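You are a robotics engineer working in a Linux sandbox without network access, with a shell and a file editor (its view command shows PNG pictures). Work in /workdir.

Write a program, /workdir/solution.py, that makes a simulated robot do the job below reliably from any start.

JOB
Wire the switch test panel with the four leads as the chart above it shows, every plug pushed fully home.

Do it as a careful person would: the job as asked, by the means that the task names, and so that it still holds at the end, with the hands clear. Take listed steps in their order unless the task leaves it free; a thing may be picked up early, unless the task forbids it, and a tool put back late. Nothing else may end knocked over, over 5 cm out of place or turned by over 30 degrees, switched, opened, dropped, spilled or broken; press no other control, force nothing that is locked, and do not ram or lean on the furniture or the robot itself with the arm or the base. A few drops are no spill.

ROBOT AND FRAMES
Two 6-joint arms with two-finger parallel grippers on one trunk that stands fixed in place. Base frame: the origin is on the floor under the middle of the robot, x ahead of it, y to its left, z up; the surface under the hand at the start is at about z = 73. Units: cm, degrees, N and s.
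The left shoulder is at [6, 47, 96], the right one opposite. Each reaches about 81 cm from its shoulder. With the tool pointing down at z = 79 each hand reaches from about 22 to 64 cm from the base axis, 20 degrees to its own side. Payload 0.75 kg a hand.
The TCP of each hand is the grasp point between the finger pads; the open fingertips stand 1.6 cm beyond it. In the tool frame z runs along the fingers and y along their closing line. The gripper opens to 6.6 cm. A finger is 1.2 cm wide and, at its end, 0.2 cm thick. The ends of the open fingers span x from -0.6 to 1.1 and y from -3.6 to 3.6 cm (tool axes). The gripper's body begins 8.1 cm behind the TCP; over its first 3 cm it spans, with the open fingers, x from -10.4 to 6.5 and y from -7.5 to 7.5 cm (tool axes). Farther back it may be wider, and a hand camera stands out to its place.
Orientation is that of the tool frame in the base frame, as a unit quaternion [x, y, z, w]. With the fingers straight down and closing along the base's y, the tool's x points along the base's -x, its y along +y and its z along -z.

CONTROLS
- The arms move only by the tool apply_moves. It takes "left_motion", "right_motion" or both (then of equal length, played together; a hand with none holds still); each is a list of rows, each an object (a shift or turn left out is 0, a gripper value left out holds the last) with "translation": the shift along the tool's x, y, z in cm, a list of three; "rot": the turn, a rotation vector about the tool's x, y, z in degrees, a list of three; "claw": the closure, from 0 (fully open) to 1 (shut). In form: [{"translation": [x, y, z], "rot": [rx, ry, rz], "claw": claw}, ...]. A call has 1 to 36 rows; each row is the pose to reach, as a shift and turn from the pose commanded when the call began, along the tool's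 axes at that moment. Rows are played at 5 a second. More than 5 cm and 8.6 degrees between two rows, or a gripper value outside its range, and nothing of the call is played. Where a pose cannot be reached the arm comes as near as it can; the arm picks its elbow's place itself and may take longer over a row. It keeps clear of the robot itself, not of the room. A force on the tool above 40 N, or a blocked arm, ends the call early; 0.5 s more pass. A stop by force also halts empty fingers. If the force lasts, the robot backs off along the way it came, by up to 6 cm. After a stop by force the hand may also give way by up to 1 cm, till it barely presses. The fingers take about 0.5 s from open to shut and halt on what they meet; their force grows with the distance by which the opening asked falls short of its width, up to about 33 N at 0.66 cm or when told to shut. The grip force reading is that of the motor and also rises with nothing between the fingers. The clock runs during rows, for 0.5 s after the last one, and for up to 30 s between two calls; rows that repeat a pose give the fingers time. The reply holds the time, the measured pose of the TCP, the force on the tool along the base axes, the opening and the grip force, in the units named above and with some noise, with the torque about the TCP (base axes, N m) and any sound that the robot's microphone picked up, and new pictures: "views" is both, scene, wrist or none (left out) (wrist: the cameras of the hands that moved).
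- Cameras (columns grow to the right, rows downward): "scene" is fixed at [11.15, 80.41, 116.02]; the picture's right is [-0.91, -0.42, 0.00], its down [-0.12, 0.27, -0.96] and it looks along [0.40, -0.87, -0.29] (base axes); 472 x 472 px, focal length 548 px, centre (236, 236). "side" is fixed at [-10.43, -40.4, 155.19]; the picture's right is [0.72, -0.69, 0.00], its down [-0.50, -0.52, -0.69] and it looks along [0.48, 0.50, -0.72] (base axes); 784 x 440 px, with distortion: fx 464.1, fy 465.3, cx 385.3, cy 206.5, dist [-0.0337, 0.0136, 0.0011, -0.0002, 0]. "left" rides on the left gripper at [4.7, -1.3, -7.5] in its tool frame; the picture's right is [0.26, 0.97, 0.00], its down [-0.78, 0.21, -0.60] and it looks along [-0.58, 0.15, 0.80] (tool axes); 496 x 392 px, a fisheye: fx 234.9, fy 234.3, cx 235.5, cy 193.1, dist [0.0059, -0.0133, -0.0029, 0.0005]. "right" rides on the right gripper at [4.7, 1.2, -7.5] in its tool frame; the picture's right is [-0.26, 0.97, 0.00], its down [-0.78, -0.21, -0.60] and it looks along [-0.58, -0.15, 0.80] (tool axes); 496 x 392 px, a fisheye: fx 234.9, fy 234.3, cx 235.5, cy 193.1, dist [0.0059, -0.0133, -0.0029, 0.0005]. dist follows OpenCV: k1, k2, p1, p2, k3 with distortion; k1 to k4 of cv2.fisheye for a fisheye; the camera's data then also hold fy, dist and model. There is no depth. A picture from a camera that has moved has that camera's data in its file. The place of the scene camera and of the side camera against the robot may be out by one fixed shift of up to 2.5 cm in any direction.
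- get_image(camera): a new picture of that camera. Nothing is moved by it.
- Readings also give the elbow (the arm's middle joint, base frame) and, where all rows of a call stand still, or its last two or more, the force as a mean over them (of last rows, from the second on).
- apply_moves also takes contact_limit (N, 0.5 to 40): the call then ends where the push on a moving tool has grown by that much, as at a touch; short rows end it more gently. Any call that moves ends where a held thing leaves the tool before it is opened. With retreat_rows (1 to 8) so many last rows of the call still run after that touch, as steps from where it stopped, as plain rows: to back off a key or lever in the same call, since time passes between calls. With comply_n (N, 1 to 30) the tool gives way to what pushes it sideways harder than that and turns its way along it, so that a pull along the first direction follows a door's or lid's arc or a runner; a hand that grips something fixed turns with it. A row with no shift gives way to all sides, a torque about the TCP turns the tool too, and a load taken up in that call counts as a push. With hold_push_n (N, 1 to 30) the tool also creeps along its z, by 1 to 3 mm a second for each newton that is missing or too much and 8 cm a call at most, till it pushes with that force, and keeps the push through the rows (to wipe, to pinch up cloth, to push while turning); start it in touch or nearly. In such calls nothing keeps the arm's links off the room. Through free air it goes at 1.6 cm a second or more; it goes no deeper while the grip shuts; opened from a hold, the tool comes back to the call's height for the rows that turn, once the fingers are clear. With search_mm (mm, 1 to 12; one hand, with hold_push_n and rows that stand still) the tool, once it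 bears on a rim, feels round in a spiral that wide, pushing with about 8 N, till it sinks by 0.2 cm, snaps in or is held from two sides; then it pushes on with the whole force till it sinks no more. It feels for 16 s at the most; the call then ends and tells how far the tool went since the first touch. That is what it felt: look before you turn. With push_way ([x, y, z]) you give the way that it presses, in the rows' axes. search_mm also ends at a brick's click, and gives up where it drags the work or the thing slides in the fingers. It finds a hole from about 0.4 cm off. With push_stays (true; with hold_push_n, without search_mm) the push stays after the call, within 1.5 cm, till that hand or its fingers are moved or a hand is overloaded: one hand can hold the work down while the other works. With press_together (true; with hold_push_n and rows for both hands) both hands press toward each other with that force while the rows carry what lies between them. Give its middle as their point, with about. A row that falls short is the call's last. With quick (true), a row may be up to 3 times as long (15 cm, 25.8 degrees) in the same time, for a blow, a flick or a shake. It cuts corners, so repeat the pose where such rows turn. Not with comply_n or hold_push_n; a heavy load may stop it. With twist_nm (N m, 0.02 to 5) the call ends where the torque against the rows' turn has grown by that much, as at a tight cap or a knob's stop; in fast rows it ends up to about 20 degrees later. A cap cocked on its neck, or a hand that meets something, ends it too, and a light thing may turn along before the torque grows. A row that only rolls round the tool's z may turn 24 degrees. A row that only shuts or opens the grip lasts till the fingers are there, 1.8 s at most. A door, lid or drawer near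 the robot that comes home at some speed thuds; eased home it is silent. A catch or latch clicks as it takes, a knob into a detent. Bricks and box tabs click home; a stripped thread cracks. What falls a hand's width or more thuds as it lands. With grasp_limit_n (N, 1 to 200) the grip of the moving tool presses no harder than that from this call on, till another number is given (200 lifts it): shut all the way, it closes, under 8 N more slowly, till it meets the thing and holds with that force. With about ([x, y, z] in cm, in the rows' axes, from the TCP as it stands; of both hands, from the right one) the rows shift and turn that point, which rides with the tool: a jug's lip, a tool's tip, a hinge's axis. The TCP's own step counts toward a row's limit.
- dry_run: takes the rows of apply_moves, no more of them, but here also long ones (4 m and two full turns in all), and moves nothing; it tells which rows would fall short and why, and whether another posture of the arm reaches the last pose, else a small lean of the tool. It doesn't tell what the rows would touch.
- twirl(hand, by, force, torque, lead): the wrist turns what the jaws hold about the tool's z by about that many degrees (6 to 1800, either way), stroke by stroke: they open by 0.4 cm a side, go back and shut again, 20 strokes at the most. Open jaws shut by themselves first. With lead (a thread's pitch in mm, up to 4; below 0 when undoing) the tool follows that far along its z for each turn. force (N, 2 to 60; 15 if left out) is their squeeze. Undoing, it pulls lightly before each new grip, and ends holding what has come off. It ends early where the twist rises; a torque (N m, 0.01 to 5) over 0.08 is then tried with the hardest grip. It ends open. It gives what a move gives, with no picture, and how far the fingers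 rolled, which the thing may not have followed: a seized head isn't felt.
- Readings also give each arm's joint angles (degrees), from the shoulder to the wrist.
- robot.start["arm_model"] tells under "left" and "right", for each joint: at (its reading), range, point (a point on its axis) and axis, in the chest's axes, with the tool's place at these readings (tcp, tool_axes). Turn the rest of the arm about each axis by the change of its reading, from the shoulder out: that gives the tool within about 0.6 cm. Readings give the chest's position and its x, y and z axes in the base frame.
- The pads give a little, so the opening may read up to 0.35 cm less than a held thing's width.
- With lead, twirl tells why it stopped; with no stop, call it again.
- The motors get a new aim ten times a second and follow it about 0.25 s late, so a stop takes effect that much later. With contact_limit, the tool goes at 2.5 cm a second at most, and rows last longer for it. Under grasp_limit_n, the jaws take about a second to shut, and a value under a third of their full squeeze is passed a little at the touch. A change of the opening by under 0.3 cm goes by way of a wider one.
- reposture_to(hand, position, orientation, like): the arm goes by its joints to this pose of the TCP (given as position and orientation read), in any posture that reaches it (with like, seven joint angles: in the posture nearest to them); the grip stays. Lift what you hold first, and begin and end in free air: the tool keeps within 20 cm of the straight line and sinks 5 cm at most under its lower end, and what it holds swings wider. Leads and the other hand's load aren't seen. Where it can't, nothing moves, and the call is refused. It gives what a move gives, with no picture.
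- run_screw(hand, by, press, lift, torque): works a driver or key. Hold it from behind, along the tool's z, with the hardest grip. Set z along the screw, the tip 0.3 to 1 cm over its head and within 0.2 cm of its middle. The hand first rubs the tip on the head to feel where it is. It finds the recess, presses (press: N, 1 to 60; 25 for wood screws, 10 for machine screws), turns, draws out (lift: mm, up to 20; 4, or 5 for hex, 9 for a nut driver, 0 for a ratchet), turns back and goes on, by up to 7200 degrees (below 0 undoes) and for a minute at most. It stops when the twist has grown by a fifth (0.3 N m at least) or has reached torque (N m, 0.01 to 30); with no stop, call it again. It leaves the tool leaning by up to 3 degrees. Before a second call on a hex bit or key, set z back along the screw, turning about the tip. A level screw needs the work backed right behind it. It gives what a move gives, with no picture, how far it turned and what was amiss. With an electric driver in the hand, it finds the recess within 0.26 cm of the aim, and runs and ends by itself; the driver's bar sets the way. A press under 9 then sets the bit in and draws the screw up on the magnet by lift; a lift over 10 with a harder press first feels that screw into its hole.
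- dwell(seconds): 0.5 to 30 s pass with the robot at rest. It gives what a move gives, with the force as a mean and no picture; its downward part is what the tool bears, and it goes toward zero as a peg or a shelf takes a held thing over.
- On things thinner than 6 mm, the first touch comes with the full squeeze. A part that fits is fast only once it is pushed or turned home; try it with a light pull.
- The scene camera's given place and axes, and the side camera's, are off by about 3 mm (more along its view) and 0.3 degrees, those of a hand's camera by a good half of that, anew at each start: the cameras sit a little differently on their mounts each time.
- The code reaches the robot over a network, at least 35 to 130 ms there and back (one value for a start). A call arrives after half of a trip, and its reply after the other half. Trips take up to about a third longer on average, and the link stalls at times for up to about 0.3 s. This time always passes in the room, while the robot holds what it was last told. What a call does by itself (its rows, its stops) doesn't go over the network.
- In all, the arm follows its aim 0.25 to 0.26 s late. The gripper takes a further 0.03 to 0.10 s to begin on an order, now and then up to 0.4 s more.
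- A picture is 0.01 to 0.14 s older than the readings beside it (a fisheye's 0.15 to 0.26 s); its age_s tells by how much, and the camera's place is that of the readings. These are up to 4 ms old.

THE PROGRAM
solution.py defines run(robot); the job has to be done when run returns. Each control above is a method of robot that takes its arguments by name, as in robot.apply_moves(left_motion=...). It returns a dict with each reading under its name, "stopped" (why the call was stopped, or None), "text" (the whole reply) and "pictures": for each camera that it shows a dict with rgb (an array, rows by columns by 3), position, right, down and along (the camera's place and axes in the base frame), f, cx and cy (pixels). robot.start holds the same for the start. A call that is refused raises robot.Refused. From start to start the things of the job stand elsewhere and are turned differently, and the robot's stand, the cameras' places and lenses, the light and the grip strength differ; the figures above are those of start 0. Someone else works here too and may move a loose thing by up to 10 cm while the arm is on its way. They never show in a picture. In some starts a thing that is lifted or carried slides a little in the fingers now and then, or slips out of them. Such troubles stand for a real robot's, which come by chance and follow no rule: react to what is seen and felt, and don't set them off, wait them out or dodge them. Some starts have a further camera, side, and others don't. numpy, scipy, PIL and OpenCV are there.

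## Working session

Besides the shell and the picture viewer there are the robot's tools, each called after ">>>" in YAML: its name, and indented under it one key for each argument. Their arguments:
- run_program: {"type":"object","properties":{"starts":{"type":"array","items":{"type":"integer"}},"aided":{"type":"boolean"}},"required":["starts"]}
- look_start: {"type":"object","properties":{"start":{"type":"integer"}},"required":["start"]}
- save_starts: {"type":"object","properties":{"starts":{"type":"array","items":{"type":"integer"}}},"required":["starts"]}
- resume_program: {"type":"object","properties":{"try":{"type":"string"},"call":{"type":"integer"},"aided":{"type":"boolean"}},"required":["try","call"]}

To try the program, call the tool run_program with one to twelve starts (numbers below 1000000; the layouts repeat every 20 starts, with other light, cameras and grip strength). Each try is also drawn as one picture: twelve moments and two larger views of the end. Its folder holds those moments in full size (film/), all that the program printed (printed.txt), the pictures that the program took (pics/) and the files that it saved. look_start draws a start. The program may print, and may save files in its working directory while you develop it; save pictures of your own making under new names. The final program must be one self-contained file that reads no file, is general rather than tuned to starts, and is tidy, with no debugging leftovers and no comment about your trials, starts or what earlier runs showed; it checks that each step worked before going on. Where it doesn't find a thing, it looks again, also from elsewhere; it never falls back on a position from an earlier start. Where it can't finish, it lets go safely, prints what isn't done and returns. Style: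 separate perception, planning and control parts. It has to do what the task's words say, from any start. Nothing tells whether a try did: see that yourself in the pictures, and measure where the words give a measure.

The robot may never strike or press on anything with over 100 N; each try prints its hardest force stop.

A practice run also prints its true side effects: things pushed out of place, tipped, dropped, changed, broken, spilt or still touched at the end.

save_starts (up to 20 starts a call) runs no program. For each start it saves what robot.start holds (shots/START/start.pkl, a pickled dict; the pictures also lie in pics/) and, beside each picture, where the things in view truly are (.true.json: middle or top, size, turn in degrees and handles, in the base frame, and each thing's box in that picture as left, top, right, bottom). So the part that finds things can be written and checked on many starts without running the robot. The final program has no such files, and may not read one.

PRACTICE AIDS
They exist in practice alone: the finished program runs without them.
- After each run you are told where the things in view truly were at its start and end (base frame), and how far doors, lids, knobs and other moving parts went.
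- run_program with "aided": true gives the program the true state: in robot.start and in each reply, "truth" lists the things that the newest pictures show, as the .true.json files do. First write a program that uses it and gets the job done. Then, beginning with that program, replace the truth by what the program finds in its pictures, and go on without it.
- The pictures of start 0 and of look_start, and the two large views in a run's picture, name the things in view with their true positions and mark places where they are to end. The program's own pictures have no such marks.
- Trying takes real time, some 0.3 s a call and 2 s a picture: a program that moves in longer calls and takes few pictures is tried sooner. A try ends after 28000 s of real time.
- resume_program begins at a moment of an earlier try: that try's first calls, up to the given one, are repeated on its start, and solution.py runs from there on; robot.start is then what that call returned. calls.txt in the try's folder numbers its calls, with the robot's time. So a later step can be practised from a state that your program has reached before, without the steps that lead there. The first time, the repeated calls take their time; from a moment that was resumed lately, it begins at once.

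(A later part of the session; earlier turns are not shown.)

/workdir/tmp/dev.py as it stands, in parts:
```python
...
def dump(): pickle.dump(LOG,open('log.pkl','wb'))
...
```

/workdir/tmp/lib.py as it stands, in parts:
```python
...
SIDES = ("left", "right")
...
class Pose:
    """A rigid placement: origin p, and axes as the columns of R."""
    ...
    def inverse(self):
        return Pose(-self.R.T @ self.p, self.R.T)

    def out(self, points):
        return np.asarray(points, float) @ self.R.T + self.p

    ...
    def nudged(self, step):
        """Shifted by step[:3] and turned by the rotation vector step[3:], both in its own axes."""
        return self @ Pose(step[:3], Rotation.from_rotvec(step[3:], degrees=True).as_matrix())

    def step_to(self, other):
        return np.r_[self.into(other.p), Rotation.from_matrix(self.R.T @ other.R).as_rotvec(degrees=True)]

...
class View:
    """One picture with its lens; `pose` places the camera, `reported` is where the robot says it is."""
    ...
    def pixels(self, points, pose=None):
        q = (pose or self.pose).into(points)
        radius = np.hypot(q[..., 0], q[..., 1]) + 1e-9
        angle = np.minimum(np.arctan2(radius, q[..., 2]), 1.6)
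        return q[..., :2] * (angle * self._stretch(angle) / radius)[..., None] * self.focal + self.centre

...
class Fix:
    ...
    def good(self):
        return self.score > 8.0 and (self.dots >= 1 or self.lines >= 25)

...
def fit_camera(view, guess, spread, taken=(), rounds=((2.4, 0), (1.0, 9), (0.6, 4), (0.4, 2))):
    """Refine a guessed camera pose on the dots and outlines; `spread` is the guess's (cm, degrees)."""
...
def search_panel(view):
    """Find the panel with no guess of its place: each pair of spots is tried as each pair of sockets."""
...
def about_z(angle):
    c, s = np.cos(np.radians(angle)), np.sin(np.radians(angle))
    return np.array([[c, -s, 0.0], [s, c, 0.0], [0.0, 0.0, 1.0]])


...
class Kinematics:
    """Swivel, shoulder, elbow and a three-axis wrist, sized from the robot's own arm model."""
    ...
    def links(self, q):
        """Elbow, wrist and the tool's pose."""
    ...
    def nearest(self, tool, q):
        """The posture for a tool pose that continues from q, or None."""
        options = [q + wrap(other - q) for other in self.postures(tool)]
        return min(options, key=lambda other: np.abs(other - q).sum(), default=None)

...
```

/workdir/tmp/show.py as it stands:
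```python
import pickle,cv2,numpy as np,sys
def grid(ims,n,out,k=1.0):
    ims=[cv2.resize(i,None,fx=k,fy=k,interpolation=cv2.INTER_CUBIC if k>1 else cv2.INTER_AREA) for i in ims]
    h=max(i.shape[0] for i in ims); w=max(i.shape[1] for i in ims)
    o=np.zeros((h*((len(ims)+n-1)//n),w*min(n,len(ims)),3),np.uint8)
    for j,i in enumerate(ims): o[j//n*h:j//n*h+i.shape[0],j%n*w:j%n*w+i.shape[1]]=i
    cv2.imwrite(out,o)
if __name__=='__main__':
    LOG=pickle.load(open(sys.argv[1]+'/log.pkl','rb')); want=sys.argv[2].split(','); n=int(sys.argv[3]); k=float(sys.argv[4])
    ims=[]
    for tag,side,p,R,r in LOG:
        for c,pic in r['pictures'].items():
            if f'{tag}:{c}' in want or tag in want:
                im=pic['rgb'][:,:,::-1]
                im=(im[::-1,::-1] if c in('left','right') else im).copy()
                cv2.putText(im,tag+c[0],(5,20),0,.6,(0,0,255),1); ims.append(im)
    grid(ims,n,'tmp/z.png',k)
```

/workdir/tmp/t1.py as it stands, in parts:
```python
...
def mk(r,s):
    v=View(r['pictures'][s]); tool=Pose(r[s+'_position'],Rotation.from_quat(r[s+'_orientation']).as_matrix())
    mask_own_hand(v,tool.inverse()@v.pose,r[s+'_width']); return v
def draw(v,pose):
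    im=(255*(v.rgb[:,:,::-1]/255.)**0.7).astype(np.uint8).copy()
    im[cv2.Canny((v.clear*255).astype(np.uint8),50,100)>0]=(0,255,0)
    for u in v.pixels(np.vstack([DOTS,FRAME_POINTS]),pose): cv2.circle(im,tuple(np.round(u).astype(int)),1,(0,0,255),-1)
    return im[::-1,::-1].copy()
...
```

>>> run_program:
  starts: [1,13,15]
  aided: true

```text
start 1: the program ran to its end; ended at 102 s after 44 calls; force stops 0; side effects: none; picture: runs/004_start1/film.png
truly, at the start (base frame, cm): red test lead middle [32.7, -20.2, 73.3]; red plug middle [42.1, -14.9, 73.6], turned -79.0 degrees; red plug middle [43.4, -21.6, 73.6], turned -79.0 degrees; yellow test lead middle [30.6, 11.1, 73.5]; yellow plug middle [38.1, 15.8, 73.7], turned 133.0 degrees; yellow plug middle [41.0, 10.7, 73.6], turned 80.0 degrees; blue test lead middle [35.0, -28.1, 73.3]; blue plug middle [45.6, -26.0, 73.6], turned -97.0 degrees; blue plug middle [44.8, -32.7, 73.6], turned -97.0 degrees; black test lead middle [34.1, -0.2, 73.3]; black plug middle [44.9, 0.6, 73.6], turned -104.0 degrees; black plug middle [43.1, -6.0, 73.6], turned -104.0 degrees
truly, at the end (base frame, cm): red test lead middle [32.7, -20.2, 73.3]; red plug middle [42.1, -14.9, 73.6], turned -79.0 degrees; red plug middle [43.4, -21.6, 73.6], turned -79.0 degrees; yellow test lead middle [30.6, 11.1, 73.5]; yellow plug middle [38.1, 15.8, 73.7], turned 133.0 degrees; yellow plug middle [41.0, 10.7, 73.6], turned 80.0 degrees; blue test lead middle [35.0, -28.1, 73.3]; blue plug middle [45.6, -26.0, 73.6], turned -97.0 degrees; blue plug middle [44.8, -32.7, 73.6], turned -97.0 degrees; black test lead middle [34.1, -0.2, 73.3]; black plug middle [44.9, 0.6, 73.6], turned -104.0 degrees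; black plug middle [43.1, -6.0, 73.6], turned -104.0 degrees; thumb nut middle [53.0, 50.0, 73.6], turned -90.0 degrees
0.11] [ 0.31 -0.25 -0.11] T [54.89 -8.27 73.47] [ 2.09  0.22 -1.85] d5 l27 s14
right p red plug [ 39.47 -22.36  79.6 ] err [0.11 0.11 0.07] [ 0.03  0.08 -0.36] T [54.62 -8.72 72.84] [ 1.66  1.12 -1.89] d5 l26 s13
right h blue plug [ 40.64 -25.39  85.6 ] err [-0.13 -0.27 -0.26] [-0.35  0.53  0.01] T [55.03 -8.09 73.72] [ 2.19 -0.25 -1.94] d2 l60 s38
right p blue plug [ 41.63 -25.51  79.6 ] err [0.01 0.07 0.08] [ 0.01  0.04 -0.07] T [53.86 -8.24 73.04] [ 2.09  0.94 -1.64] d2 l36 s15
right h blue plug [ 39.84 -32.09  85.6 ] err [-0.13 -0.05 -0.08] [-0.04  0.18  0.1 ] T [55.21 -8.13 74.08] [ 2.26 -0.29 -1.87] d2 l52 s32
right p blue plug [ 40.83 -32.21  79.6 ] err [0.07 0.1  0.03] [ 0.21 -0.33  0.01] T [54.77 -8.56 73.41] [ 1.99  0.7  -1.68] d2 l36 s22
right h black plug [38.25 -4.79 85.6 ] err [ 0.16 -0.27 -0.22] [-0.31 -0.11  0.  ] T [54.45 -8.09 72.81] [ 1.98 -0.24 -1.74] d5 l60 s47
right p black plug [39.22 -5.03 79.6 ] err [0.17 0.   0.02] [ 0.01 -0.45 -0.28] T [54.44 -8.25 72.59] [ 2.17 -0.11 -1.43] d5 l52 s41
right m [ 41.8  -33.26  80.62] err [-0.1   0.28  0.18] [ 0.23 -0.02 -0.14] T [54.82 -8.49 73.39] [ 2.03  0.91 -1.83] d2 l51 s35
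right k [ 48.61 -33.5   78.4 ] err [ 0.28 -0.01  0.08] [ 0.26 -0.18  0.22] T [54.85 -8.27 73.76] [ 2.24  1.11 -1.75] d1 l24 s17
right b [ 42.27 -33.27  83.02] err [-0.15 -0.15 -0.12] [-0.23  0.1  -0.08]
right m [ 42.55 -23.74  82.39] err [ 0.05 -0.04  0.08] [-0.08 -0.05 -0.15] T [54.65 -8.18 73.34] [ 2.17  0.6  -1.69] d3 l59 s41
right k [ 48.75 -23.73  78.61] err [ 0.21 -0.06  0.03] [-0.7  -0.38  1.  ] T [54.63 -8.15 72.8 ] [ 2.16  0.95 -1.61] d0 l51 s27
right b [ 42.35 -23.68  82.42] err [-0.03 -0.05 -0.15] [-0.15  0.27 -0.21]
right m [ 42.49 -18.15  81.62] err [-0.05 -0.04  0.16] [-0.01  0.01 -0.29] T [54.56 -8.2  73.11] [ 2.22  0.45 -1.5 ] d3 l48 s34
right k [ 48.84 -18.27  78.56] err [0.07 0.05 0.02] [-0.63  0.14  0.49] T [54.58 -8.14 73.3 ] [ 2.28  0.89 -1.5 ] d1 l43 s24
right b [ 42.47 -18.22  83.09] err [-0.15 -0.28 -0.2 ] [ 0.35  0.22 -0.71]
right m [ 42.6  -12.69  82.31] err [ 0.03 -0.04 -0.06] [ 0.27 -0.03 -0.86] T [54.51 -8.12 72.93] [ 2.17  0.35 -1.49] d3 l75 s47
right k [ 48.93 -12.69  78.6 ] err [-0.03  0.02  0.05] [-0.23 -0.49  0.49] T [54.49 -8.12 73.1 ] [ 2.3   0.86 -1.41] d1 l48 s28
right b [ 42.53 -12.73  83.09] err [ 0.15  0.16 -0.25] [ 0.72 -0.15 -0.54]
[[-0.01 -0.71  0.02 -0.48  0.    0.72]
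 [ 0.14  0.95  0.3   0.69  0.14  0.68]]
right park [ 28. -32. 102.] err [-0.24 -0.13  0.36] [ 0.8  -0.8  -0.34]

start 13: the program ran to its end; ended at 122 s after 51 calls; force stops 0; side effects: none; picture: runs/004_start13/film.png
truly, at the start (base frame, cm): red test lead middle [29.5, -0.6, 73.3]; red plug middle [39.9, 2.1, 73.6], turned -93.0 degrees; red plug middle [39.6, -4.4, 73.6], turned -93.0 degrees; yellow test lead middle [35.4, 28.2, 73.3]; yellow plug middle [45.4, 24.3, 73.6], turned -130.0 degrees; yellow plug middle [41.0, 19.0, 73.6], turned -130.0 degrees; blue test lead middle [40.7, -9.5, 73.3]; blue plug middle [51.5, -9.2, 73.6], turned -107.0 degrees; blue plug middle [49.5, -15.7, 73.6], turned -107.0 degrees; black test lead middle [39.6, 10.1, 73.3]; black plug middle [48.0, 16.8, 73.6], turned -70.0 degrees; black plug middle [50.3, 10.5, 73.6], turned -70.0 degrees
truly, at the end (base frame, cm): red test lead middle [29.5, -0.6, 73.3]; red plug middle [39.9, 2.1, 73.6], turned -93.0 degrees; red plug middle [39.6, -4.4, 73.6], turned -93.0 degrees; yellow test lead middle [35.4, 28.2, 73.3]; yellow plug middle [45.4, 24.3, 73.6], turned -130.0 degrees; yellow plug middle [41.0, 19.0, 73.6], turned -130.0 degrees; blue test lead middle [40.7, -9.5, 73.3]; blue plug middle [51.5, -9.2, 73.6], turned -107.0 degrees; blue plug middle [49.5, -15.7, 73.6], turned -107.0 degrees; black test lead middle [39.6, 10.1, 73.3]; black plug middle [48.0, 16.8, 73.6], turned -70.0 degrees; black plug middle [50.3, 10.5, 73.6], turned -70.0 degrees
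58
right s2 [34. -5. 98.] err [-0.13  0.02  0.02] [0.   0.34 0.23] T [55.19 -1.07 72.69] [-0.54  0.88 -6.15] d10 l70 s64
right s3 [ 34. -21.  98.] err [-0.26 -0.09 -0.53] [-0.46  0.69 -0.23] T [56.82 -0.98 72.6 ] [-0.34  1.02 -6.38] d6 l55 s46
right h red plug [34.61 -4.14 85.6 ] err [0.15 0.14 0.51] [ 0.21 -0.27 -0.03] T [55.86 -0.52 73.13] [ 2.12  0.13 -6.32] d5 l28 s18
right p red plug [35.61 -4.19 79.6 ] err [0.16 0.1  0.28] [ 0.08 -0.39 -0.26] T [56.21 -0.53 73.47] [ 2.99 -0.55 -6.12] d5 l27 s24
right h blue plug [46.72 -7.74 85.6 ] err [-0.2   0.27 -0.34] [0.28 0.31 0.15] T [56.18  0.79 73.47] [ 2.23 -0.25 -6.19] d5 l55 s48
right p blue plug [47.67 -8.03 79.6 ] err [-0.02  0.03 -0.11] [ 0.26  0.23 -0.42] T [56.41  0.71 73.74] [ 2.99 -1.06 -5.92] d4 l34 s29
right h blue plug [ 44.72 -14.24  85.6 ] err [-0.2  -0.4  -0.65] [-1.    0.62  0.15] T [56.99  0.46 73.8 ] [ 2.17 -0.48 -6.43] d3 l74 s52
right p blue plug [ 45.67 -14.53  79.6 ] err [0.13 0.21 0.37] [ 0.67 -0.3   0.25] T [57.04  0.51 74.16] [ 3.   -1.24 -5.87] d2 l51 s32
right m [ 42.35 -23.56  81.59] err [-0.01  0.17  0.25] [ 0.61  0.01 -0.01] T [58.09  0.15 74.96] [ 3.51 -0.76 -5.85] d1 l54 s34
right k [ 49.99 -24.46  79.15] err [ 0.    0.05 -0.05] [-0.06 -0.03  0.03] T [58.15  0.8  74.9 ] [ 3.45 -0.69 -5.78] d1 l26 s17
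right b [ 43.56 -23.41  83.25] err [ 0.02 -0.11 -0.09] [-0.35  0.17 -0.04]
right m [ 44.53 -13.92  82.83] err [ 0.09 -0.02 -0.13] [-0.08 -0.5  -0.2 ] T [57.01  0.51 74.08] [ 3.26  0.03 -5.95] d3 l64 s45
right k [ 49.92 -14.64  79.01] err [0.12 0.   0.16] [ 0.07  0.12 -0.16] T [57.08  0.87 74.1 ] [ 3.15  0.1  -6.08] d1 l53 s34
right b [ 43.5  -13.8   83.29] err [-0.15 -0.32 -0.37] [ 0.09  0.42 -0.42]
right m [44.08 -8.29 82.59] err [-0.14  0.18  0.23] [ 0.06  0.05 -0.07] T [56.37  0.46 73.64] [ 3.17 -0.16 -5.83] d5 l62 s51
right k [49.85 -9.23 78.88] err [-0.02 -0.14 -0.16] [-0.13  0.11 -0.14] T [56.47  0.87 73.79] [ 3.27  0.21 -5.78] d1 l47 s29
right b [43.53 -8.43 83.28] err [ 0.09 -0.05 -0.08] [-0.28  0.11 -0.08]
right m [44.08 -2.91 82.6 ] err [-0.05  0.12  0.1 ] [-0.09 -0.13  0.36] T [55.81  0.56 73.25] [ 3.14  0.14 -5.89] d5 l87 s65
right k [49.88 -3.67 78.82] err [ 0.01 -0.11  0.04] [-0.27 -0.19 -0.02] T [55.9   0.94 73.36] [ 3.26  0.57 -5.77] d1 l48 s28
right b [43.58 -2.9  83.24] err [-0.01 -0.14 -0.34] [-0.3   0.11  0.01]
[[-0.01 -0.63  0.02 -0.27 -0.05  0.24]
 [ 0.13  1.09  0.3   0.17  0.19  0.07]]
right park [ 28. -32. 102.] err [ 0.07 -0.15  0.48] [ 1.15 -1.26 -0.34]

start 15: the program ran to its end; ended at 118 s after 51 calls; force stops 0; side effects: none; picture: runs/004_start15/film.png
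truly, at the start (base frame, cm): red test lead middle [38.6, -7.8, 73.3]; red plug middle [47.1, -3.9, 73.6], turned -66.0 degrees; red plug middle [49.8, -10.2, 73.7], turned -67.0 degrees; yellow test lead middle [29.6, 29.8, 73.3]; yellow plug middle [40.0, 27.1, 73.6], turned -123.0 degrees; yellow plug middle [36.3, 21.4, 73.6], turned -123.0 degrees; blue test lead middle [24.8, -11.5, 73.3]; blue plug middle [35.0, -8.1, 73.7], turned -90.0 degrees; blue plug middle [35.0, -14.9, 73.6], turned -90.0 degrees; black test lead middle [30.8, 8.7, 73.3]; black plug middle [41.3, 10.7, 73.6], turned -98.0 degrees; black plug middle [40.4, 3.9, 73.6], turned -98.0 degrees
truly, at the end (base frame, cm): red test lead middle [38.6, -7.8, 73.3]; red plug middle [47.1, -3.9, 73.6], turned -66.0 degrees; red plug middle [49.8, -10.2, 73.7], turned -67.0 degrees; yellow test lead middle [29.6, 29.8, 73.3]; yellow plug middle [40.0, 27.1, 73.6], turned -123.0 degrees; yellow plug middle [36.3, 21.4, 73.6], turned -123.0 degrees; blue test lead middle [24.8, -11.5, 73.3]; blue plug middle [35.0, -8.1, 73.7], turned -90.0 degrees; blue plug middle [35.0, -14.9, 73.6], turned -90.0 degrees; black test lead middle [30.8, 8.7, 73.3]; black plug middle [41.3, 10.7, 73.6], turned -98.0 degrees; black plug middle [40.4, 3.9, 73.6], turned -98.0 degrees
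1.76  1.36] d5 l52 s43
right h red plug [42.53 -5.93 85.6 ] err [-0.02  0.15  0.23] [ 0.55 -0.09 -0.09] T [54.34  3.46 73.93] [ 1.82 -1.27  2.01] d5 l58 s45
right p red plug [43.45 -5.53 79.6 ] err [-0.02 -0.09 -0.05] [ 0.04  0.32 -0.  ] T [53.57  3.04 73.16] [1.03 0.19 2.28] d5 l43 s36
right h red plug [ 45.2  -12.15  85.7 ] err [-0.11  0.14 -0.42] [-0.19  0.53  0.02] T [54.3   3.25 74.27] [ 1.83 -1.61  1.85] d4 l46 s26
right p red plug [ 46.12 -11.76  79.7 ] err [-0.09  0.12  0.15] [0.12 0.05 0.24] T [53.21  2.92 73.23] [0.92 0.46 2.18] d4 l47 s26
right h blue plug [30.  -8.1 85.7] err [0.4  0.03 0.62] [ 0.45 -0.85 -0.35] T [53.42  3.99 72.87] [1.39 0.44 2.29] d5 l40 s22
right p blue plug [31.  -8.1 79.7] err [ 0.2  -0.2  -0.05] [-0.51 -0.24  0.06] T [53.27  3.21 71.92] [0.41 1.34 2.16] d6 l48 s37
right h blue plug [ 30.  -14.9  85.6] err [-0.05  0.05  0.  ] [ 0.11 -0.27  0.03] T [53.1   3.95 73.04] [1.44 0.58 2.06] d3 l64 s37
right p blue plug [ 31.  -14.9  79.6] err [-0.07 -0.02 -0.14] [ 0.1  -0.13  0.4 ] T [52.93  2.99 71.75] [0.17 1.8  1.72] d3 l64 s39
right m [ 41.97 -22.39  81.03] err [-0.07  0.24  0.16] [ 0.62  0.03 -0.22] T [52.63  2.98 73.01] [0.96 1.38 2.1 ] d2 l45 s33
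right k [ 48.18 -22.3   78.51] err [-0.    0.1  -0.38] [ 0.43  0.45 -0.25] T [52.82  2.71 73.56] [2.34 1.29 0.88] d1 l12 s5
right b [ 41.79 -22.61  82.87] err [0.02 0.12 0.04] [0.32 0.19 0.08]
right m [ 41.42 -13.1   82.03] err [-0.08 -0.02 -0.03] [-0.22  0.18 -0.11] T [53.07  3.19 72.96] [1.04 1.2  2.32] d3 l36 s19
right k [ 48.32 -12.62  78.58] err [-0.08 -0.28 -0.02] [-0.38  0.26 -0.12] T [53.3   2.9  72.68] [1.13 0.86 2.23] d0 l47 s24
right b [ 42.06 -13.25  82.54] err [-0.2  -0.09 -0.21] [-0.22  0.09  0.3 ]
right m [41.83 -7.73 81.65] err [ 0.11 -0.04  0.16] [ 0.09 -0.63  0.15] T [53.38  3.19 72.87] [1.01 0.69 2.44] d4 l55 s44
right k [48.39 -7.13 78.55] err [-0.01  0.21  0.09] [ 0.09  0.16 -0.08] T [53.7   2.97 73.16] [ 2.47 -1.28  2.53] d1 l26 s6
right b [41.94 -7.48 82.83] err [-0.01 -0.03 -0.3 ] [-0.3   0.04 -0.35]
right m [41.7  -1.97 81.93] err [0.17 0.04 0.21] [-0.09 -0.1   0.09] T [53.79  3.3  72.86] [0.99 0.51 2.44] d5 l81 s61
right k [48.54 -1.53 78.63] err [-0.05 -0.21 -0.06] [-0.22 -0.14  0.15] T [53.94  2.92 73.17] [1.16 0.54 2.61] d2 l46 s30
right b [42.26 -2.33 83.18] err [ 0.16 -0.1  -0.29] [-0.03 -0.06 -0.01]
[[ 0.07 -0.59 -0.32  0.1   0.12 -0.17]
 [ 0.15  1.2   0.37  0.03  0.21  0.03]]
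right park [ 28. -32. 102.] err [-0.04  0.05  0.88] [ 1.49 -1.26  0.23]
```

```bash
cd /workdir/tmp; cat > em.py <<'E'
import pickle,sys,os
from lib import *
from t1 import mk
np.set_printoptions(precision=2,suppress=True,linewidth=200)
def rv(R): return Rotation.from_matrix(R).as_rotvec(degrees=True)
def load(run):
    fn=f'/workdir/tmp/fx_{run}.pkl'
    if os.path.exists(fn): return pickle.load(open(fn,'rb'))
    LOG=pickle.load(open(f'/workdir/runs/{run}/log.pkl','rb')); st=LOG[0][4]; T={}; D=[]
    for tag,side,kw,_,r in LOG[1:]:
        if side in r['pictures']:
            v=mk(r,side); K=Kinematics(st['arm_model'][side],np.array(st['chest position']))
            f=search_panel(v) if side not in T else fit_camera(v,T[side].inverse()@v.reported,(2,4))
            if f is None or not f.good(): print(run,tag,side,'bad'); continue
            T[side]=v.reported@f.pose.inverse()
            tool=Pose(r[side+'_position'],Rotation.from_quat(r[side+'_orientation']).as_matrix())
            q=K.nearest(tool,np.delete(r[side+'_joint angles'],2))
            D.append(dict(tag=tag,side=side,q=q,K=K,rep=v.reported,fix=f,mount=K.tool(q).inverse()@v.reported))
    pickle.dump(D,open(fn,'wb')); return D
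def grav(K,q):
    e,w,t=K.links(q); out=[]
    for j in range(6):
        e2,w2,t2=K.links(q+np.eye(6)[j]*0.01)
        U=lambda e,w,t:(e[2]*1.0+w[2]*1.0+(t.p-10*t.R[:,2]-1.0*t.R[:,0])[2]*0.8)
        out.append(-(U(e2,w2,t2)-U(e,w,t))/np.radians(0.01))
    return np.array(out)/[1,100,50,8,8,0.8]
if __name__=='__main__':
  for run in sys.argv[1:]:
    D=load(run)
    for d in D: d['g']=grav(d['K'],d['q'])
    for mode in range(4):
        def f(x,show=False):
            P=Pose(x[:3]+[53,0,73],about_z(x[3])); res=[]
            for d in D:
                o=4+(d['side']=='right')*24; y=x[o:o+24]
                dq=y[:6]+(mode>=1)*y[6:12]*d['g']+(mode>=2)*y[12:18]*np.tanh(d['g']*8)
                cam=P.inverse()@d['K'].tool(d['q']+dq)@d['mount']
                if mode>=3 or mode==0: cam=cam.nudged(y[18:24]*[.1,.1,.1,1,1,1])
                e=d['fix'].pose.step_to(cam); C=d['fix'].covariance+np.diag([.1,.1,.1,.2,.2,.2])**2
                res.append(e if show else np.linalg.solve(np.linalg.cholesky(C),e))
            if show: return np.array(res)
            return np.r_[np.concatenate(res),x[4:]/2]
        r=least_squares(f,np.zeros(52),max_nfev=8); e=f(r.x,True)
        print(run,mode,'rms',np.sqrt((e**2).mean(0)),'panel',r.x[:4])
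        if mode==3: print(r.x[4:].reshape(2,4,6))
E
python3 em.py 004_start1 004_start13 004_start15
```

```text
004_start1 s1 left bad
004_start1 h black plug left bad
004_start1 m left bad
004_start1 m left bad
004_start1 k left bad
004_start1 k left bad
004_start1 0 rms [0.83 0.35 0.33 0.43 0.96 0.37] panel [  2.97 -10.67  -0.05  -2.02]
004_start1 1 rms [0.91 0.25 0.36 0.53 0.96 0.4 ] panel [  3.89 -11.88   0.01  -3.61]
004_start1 2 rms [0.91 0.25 0.37 0.55 0.97 0.38] panel [  3.9  -11.84  -0.03  -3.57]
004_start1 3 rms [0.81 0.34 0.35 0.47 0.94 0.27] panel [  3.23 -10.79  -0.96  -2.29]
[[[ 0.27  4.28 -3.74 -7.29  4.03 -5.07]
  [ 0.   -2.38  0.44  1.26 -2.84  0.11]
  [-0.    4.28 -3.74  5.33 -0.56  0.83]
  [ 6.6   3.93 -3.23 -1.86 -4.47 -3.47]]

 [[-2.44  0.88 -0.58 -0.65  0.74 -2.32]
  [-0.   -0.93  1.1   1.03 -0.3  -0.04]
  [ 0.    0.87 -0.58  0.12  0.11 -0.32]
  [-2.99 -1.9   3.72 -0.45  0.37  0.4 ]]]
004_start13 k left bad
004_start13 0 rms [0.07 0.07 0.05 0.17 0.14 0.08] panel [ 1.87  2.45 -0.13  0.63]
004_start13 1 rms [0.08 0.09 0.06 0.2  0.14 0.09] panel [1.78 2.25 0.11 0.52]
004_start13 2 rms [0.08 0.08 0.06 0.18 0.13 0.09] panel [1.78 2.26 0.13 0.53]
004_start13 3 rms [0.06 0.07 0.05 0.16 0.11 0.08] panel [1.87 2.46 0.02 0.65]
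[[[-1.9  -0.16  0.22  4.15  1.39  1.58]
  [ 0.    0.32 -0.09 -0.12  0.16 -0.01]
  [ 0.   -0.16  0.22 -0.17 -0.04  0.05]
  [-0.47 -0.78  2.07 -0.33  0.62 -0.95]]

 [[ 0.89  0.19 -0.08 -0.65 -1.23 -3.71]
  [-0.    0.04 -0.25  0.33 -0.18 -0.01]
  [ 0.    0.19 -0.08 -0.21  0.06  0.07]
  [-1.72  0.61 -0.13  0.32  1.18 -1.82]]]
004_start15 s2 left bad
004_start15 s3 left bad
004_start15 h black plug left bad
004_start15 h black plug left bad
004_start15 p black plug left bad
004_start15 m left bad
004_start15 k left bad
004_start15 m left bad
004_start15 k left bad
004_start15 m left bad
004_start15 k left bad
004_start15 m left bad
004_start15 k left bad
004_start15 k right bad
004_start15 k right bad
004_start15 0 rms [1.05 0.27 0.52 0.41 0.59 0.51] panel [0.16 1.81 0.26 0.76]
004_start15 1 rms [1.19 0.34 0.5  0.45 1.02 0.62] panel [ 1.86  0.03  0.28 -1.25]
004_start15 2 rms [1.19 0.35 0.48 0.45 1.02 0.58] panel [ 1.84  0.15  0.2  -1.22]
004_start15 3 rms [0.91 0.23 0.41 0.56 0.87 0.52] panel [-0.96  3.22 -0.81  2.26]
[[[  1.98   1.36   4.73  -2.05  -3.19  -2.73]
  [  0.    -3.13  -6.43   1.81   0.69  -0.24]
  [ -0.     1.32   4.96   2.88   2.85  -1.96]
  [  2.16  -0.49 -15.92  -7.07  -1.02   0.73]]

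 [[  2.49   0.5   -0.19  -1.29   2.42   0.5 ]
  [  0.    -0.55   0.99   0.66   0.51  -0.  ]
  [  0.     0.49  -0.19   0.14  -0.14  -0.01]
  [ -1.8   -1.64   1.88  -0.03  -0.74   1.88]]]
```

```bash
cd /workdir/tmp; grep -h "^left" ../runs/004_start1/printed.txt | head -7 | cut -c1-170; grep -h "^left" ../runs/004_start15/printed.txt | head -6| cut -c1-170; cat > v1.py <<'E'
import pickle
from lib import *
from t1 import mk,draw
from show import grid
ims=[]
for run in('004_start1','004_start15'):
    T=None
    for tag,side,kw,_,r in pickle.load(open(f'/workdir/runs/{run}/log.pkl','rb'))[2:5]:
        v=mk(r,side); f=search_panel(v) if T is None else fit_camera(v,T.inverse()@v.reported,(2,4))
        if T is None: T=v.reported@f.pose.inverse()
        ims.append(draw(v,f.pose))
grid(ims,3,'z.png')
E
python3 v1.py
```

```text
left s0 [30. 17. 97.] err [-0.15  0.13  0.05] [-0.14  0.09  0.08] T [54.67 -5.07 70.38] [-0.26  4.91  3.78] d9 l79 s61
left s1 [33. 17. 90.] err [-0.03  0.06  0.02] [-0.29 -0.02  0.15] T [52.71 -4.53 73.41] [-2.44 10.81  1.56] d2 l38 s0
left s2 [34. 11. 98.] err [ 0.09 -0.04  0.08] [-0.23  0.23 -0.23] T [53.13 -7.78 71.83] [-1.98  5.17  1.62] d6 l59 s48
left s3 [34. 27. 98.] err [-0.05  0.   -0.03] [-0.34  0.    0.  ] T [55.29 -8.64 73.09] [-3.83  2.16  1.71] d1 l19 s14
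left h black plug [40.05  1.81 85.6 ] err [-0.14 -0.05 -0.09] [ 0.25  0.08 -0.2 ] T [ 55.6  -11.63  74.72] [-16.22   2.38   3.37] d2 l4 s-13
left p black plug [41.02  1.57 79.6 ] err [ 0.21 -0.2   0.11] [-0.44 -0.14  0.03] T [ 55.93 -10.04  72.02] [-1.07  3.75  3.31] d2 l30 s9
left m [43.1  14.42 81.37] err [-0.23 -0.03 -0.49] [0.03 0.47 0.22] T [53.78 -9.9  74.16] [-1.27  2.23  4.01] d0 l13 s2
left s0 [30. 17. 97.] err [-0.01  0.07  0.05] [ 0.5  -0.02 -0.11] T [54.32  4.19 71.41] [-3.73  4.76  6.97] d11 l86 s72
left s1 [33. 17. 90.] err [-0.08  0.01 -0.07] [-0.14  0.09  0.07] T [55.75  5.29 71.93] [-3.88  3.78  8.07] d9 l79 s66
left s2 [34. 11. 98.] err [ 0.07  0.07 -0.06] [0.11 0.   0.  ] T [57.65  3.6  70.2 ] [-7.89  5.13 11.42] d2 l13 s-32
left s3 [34. 27. 98.] err [-0.18 -0.21  0.24] [-0.57  0.    0.23] T [55.47  7.86 73.24] [-3.77  3.39  7.53] d3 l14 s-11
left h yellow plug [35.81 29.82 85.6 ] err [-0.08  0.03  0.14] [-0.35  0.15  0.31] T [58.57  5.09 74.05] [-4.41  3.22  8.51] d7 l44 s45
left p yellow plug [36.65 29.28 79.6 ] err [-0.06 -0.17  0.01] [-0.55  0.23 -0.38] T [61.63  2.43 73.77] [-2.09  1.35 10.27] d6 l21 s14
```

View /workdir/tmp/z.png

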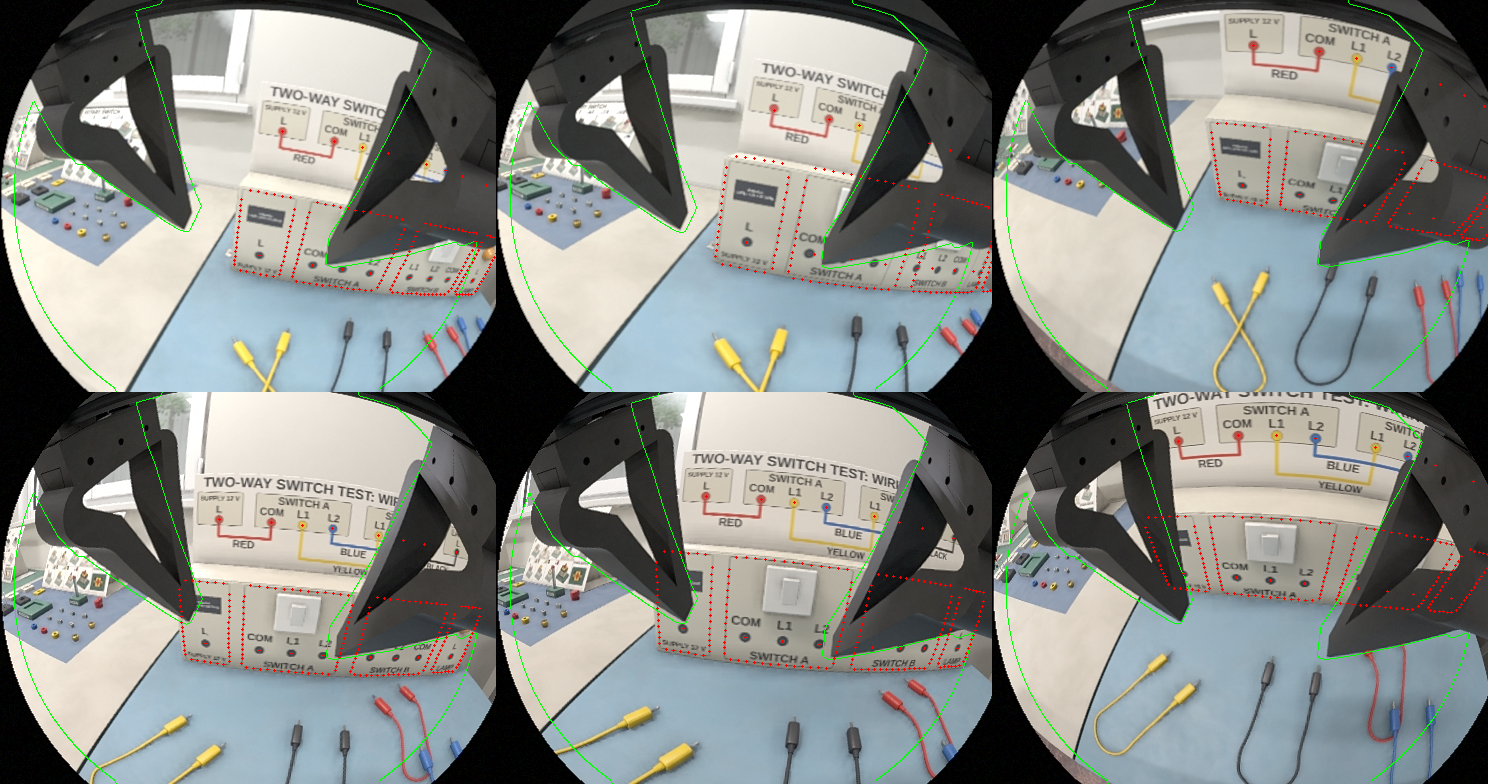

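```bash
cd /workdir/tmp; cat > v2.py <<'E'
import pickle
from lib import *
from show import grid
ims=[]
def crop(r,s):
    v=View(r['pictures'][s]); tool=Pose(r[s+'_position'],Rotation.from_quat(r[s+'_orientation']).as_matrix()); m=tool.inverse()@v.pose; w=r[s+'_width']
    for sg in(1,-1):
        c=v.pixels(np.array([0.6,sg*w/2,1.6]),m); x,y=np.round(c).astype(int)
        im=cv2.resize((255*(v.rgb[y-12:y+48,x-30:x+30,::-1]/255.)**0.5).astype(np.uint8),None,fx=4,fy=4,interpolation=cv2.INTER_CUBIC)
        for P in[(0.6,0,1.6),(0.6,0.2,1.6),(-0.6,0,1.6),(0.6,0,0),(-0.6,0,0)]:
            u=(v.pixels((np.array(P)+[0,w/2,0])*[1,sg,1],m)-[x-30,y-12]+0.5)*4; cv2.circle(im,tuple(u.astype(int)),2,(0,0,255),-1)
        ims.append(im[::-1,::-1])
for run in('004_start1','004_start13','004_start15'):
    L=pickle.load(open(f'/workdir/runs/{run}/log.pkl','rb'))
    for s in SIDES:
        crop([l[4] for l in L if l[0]=='s1' and l[1]==s][0],s)
        crop([l[4] for l in L if l[0]=='k' and l[1]==s][1],s)
grid(ims,8,'z.png',0.9)
E
python3 v2.py
```

```text
(no output)
```

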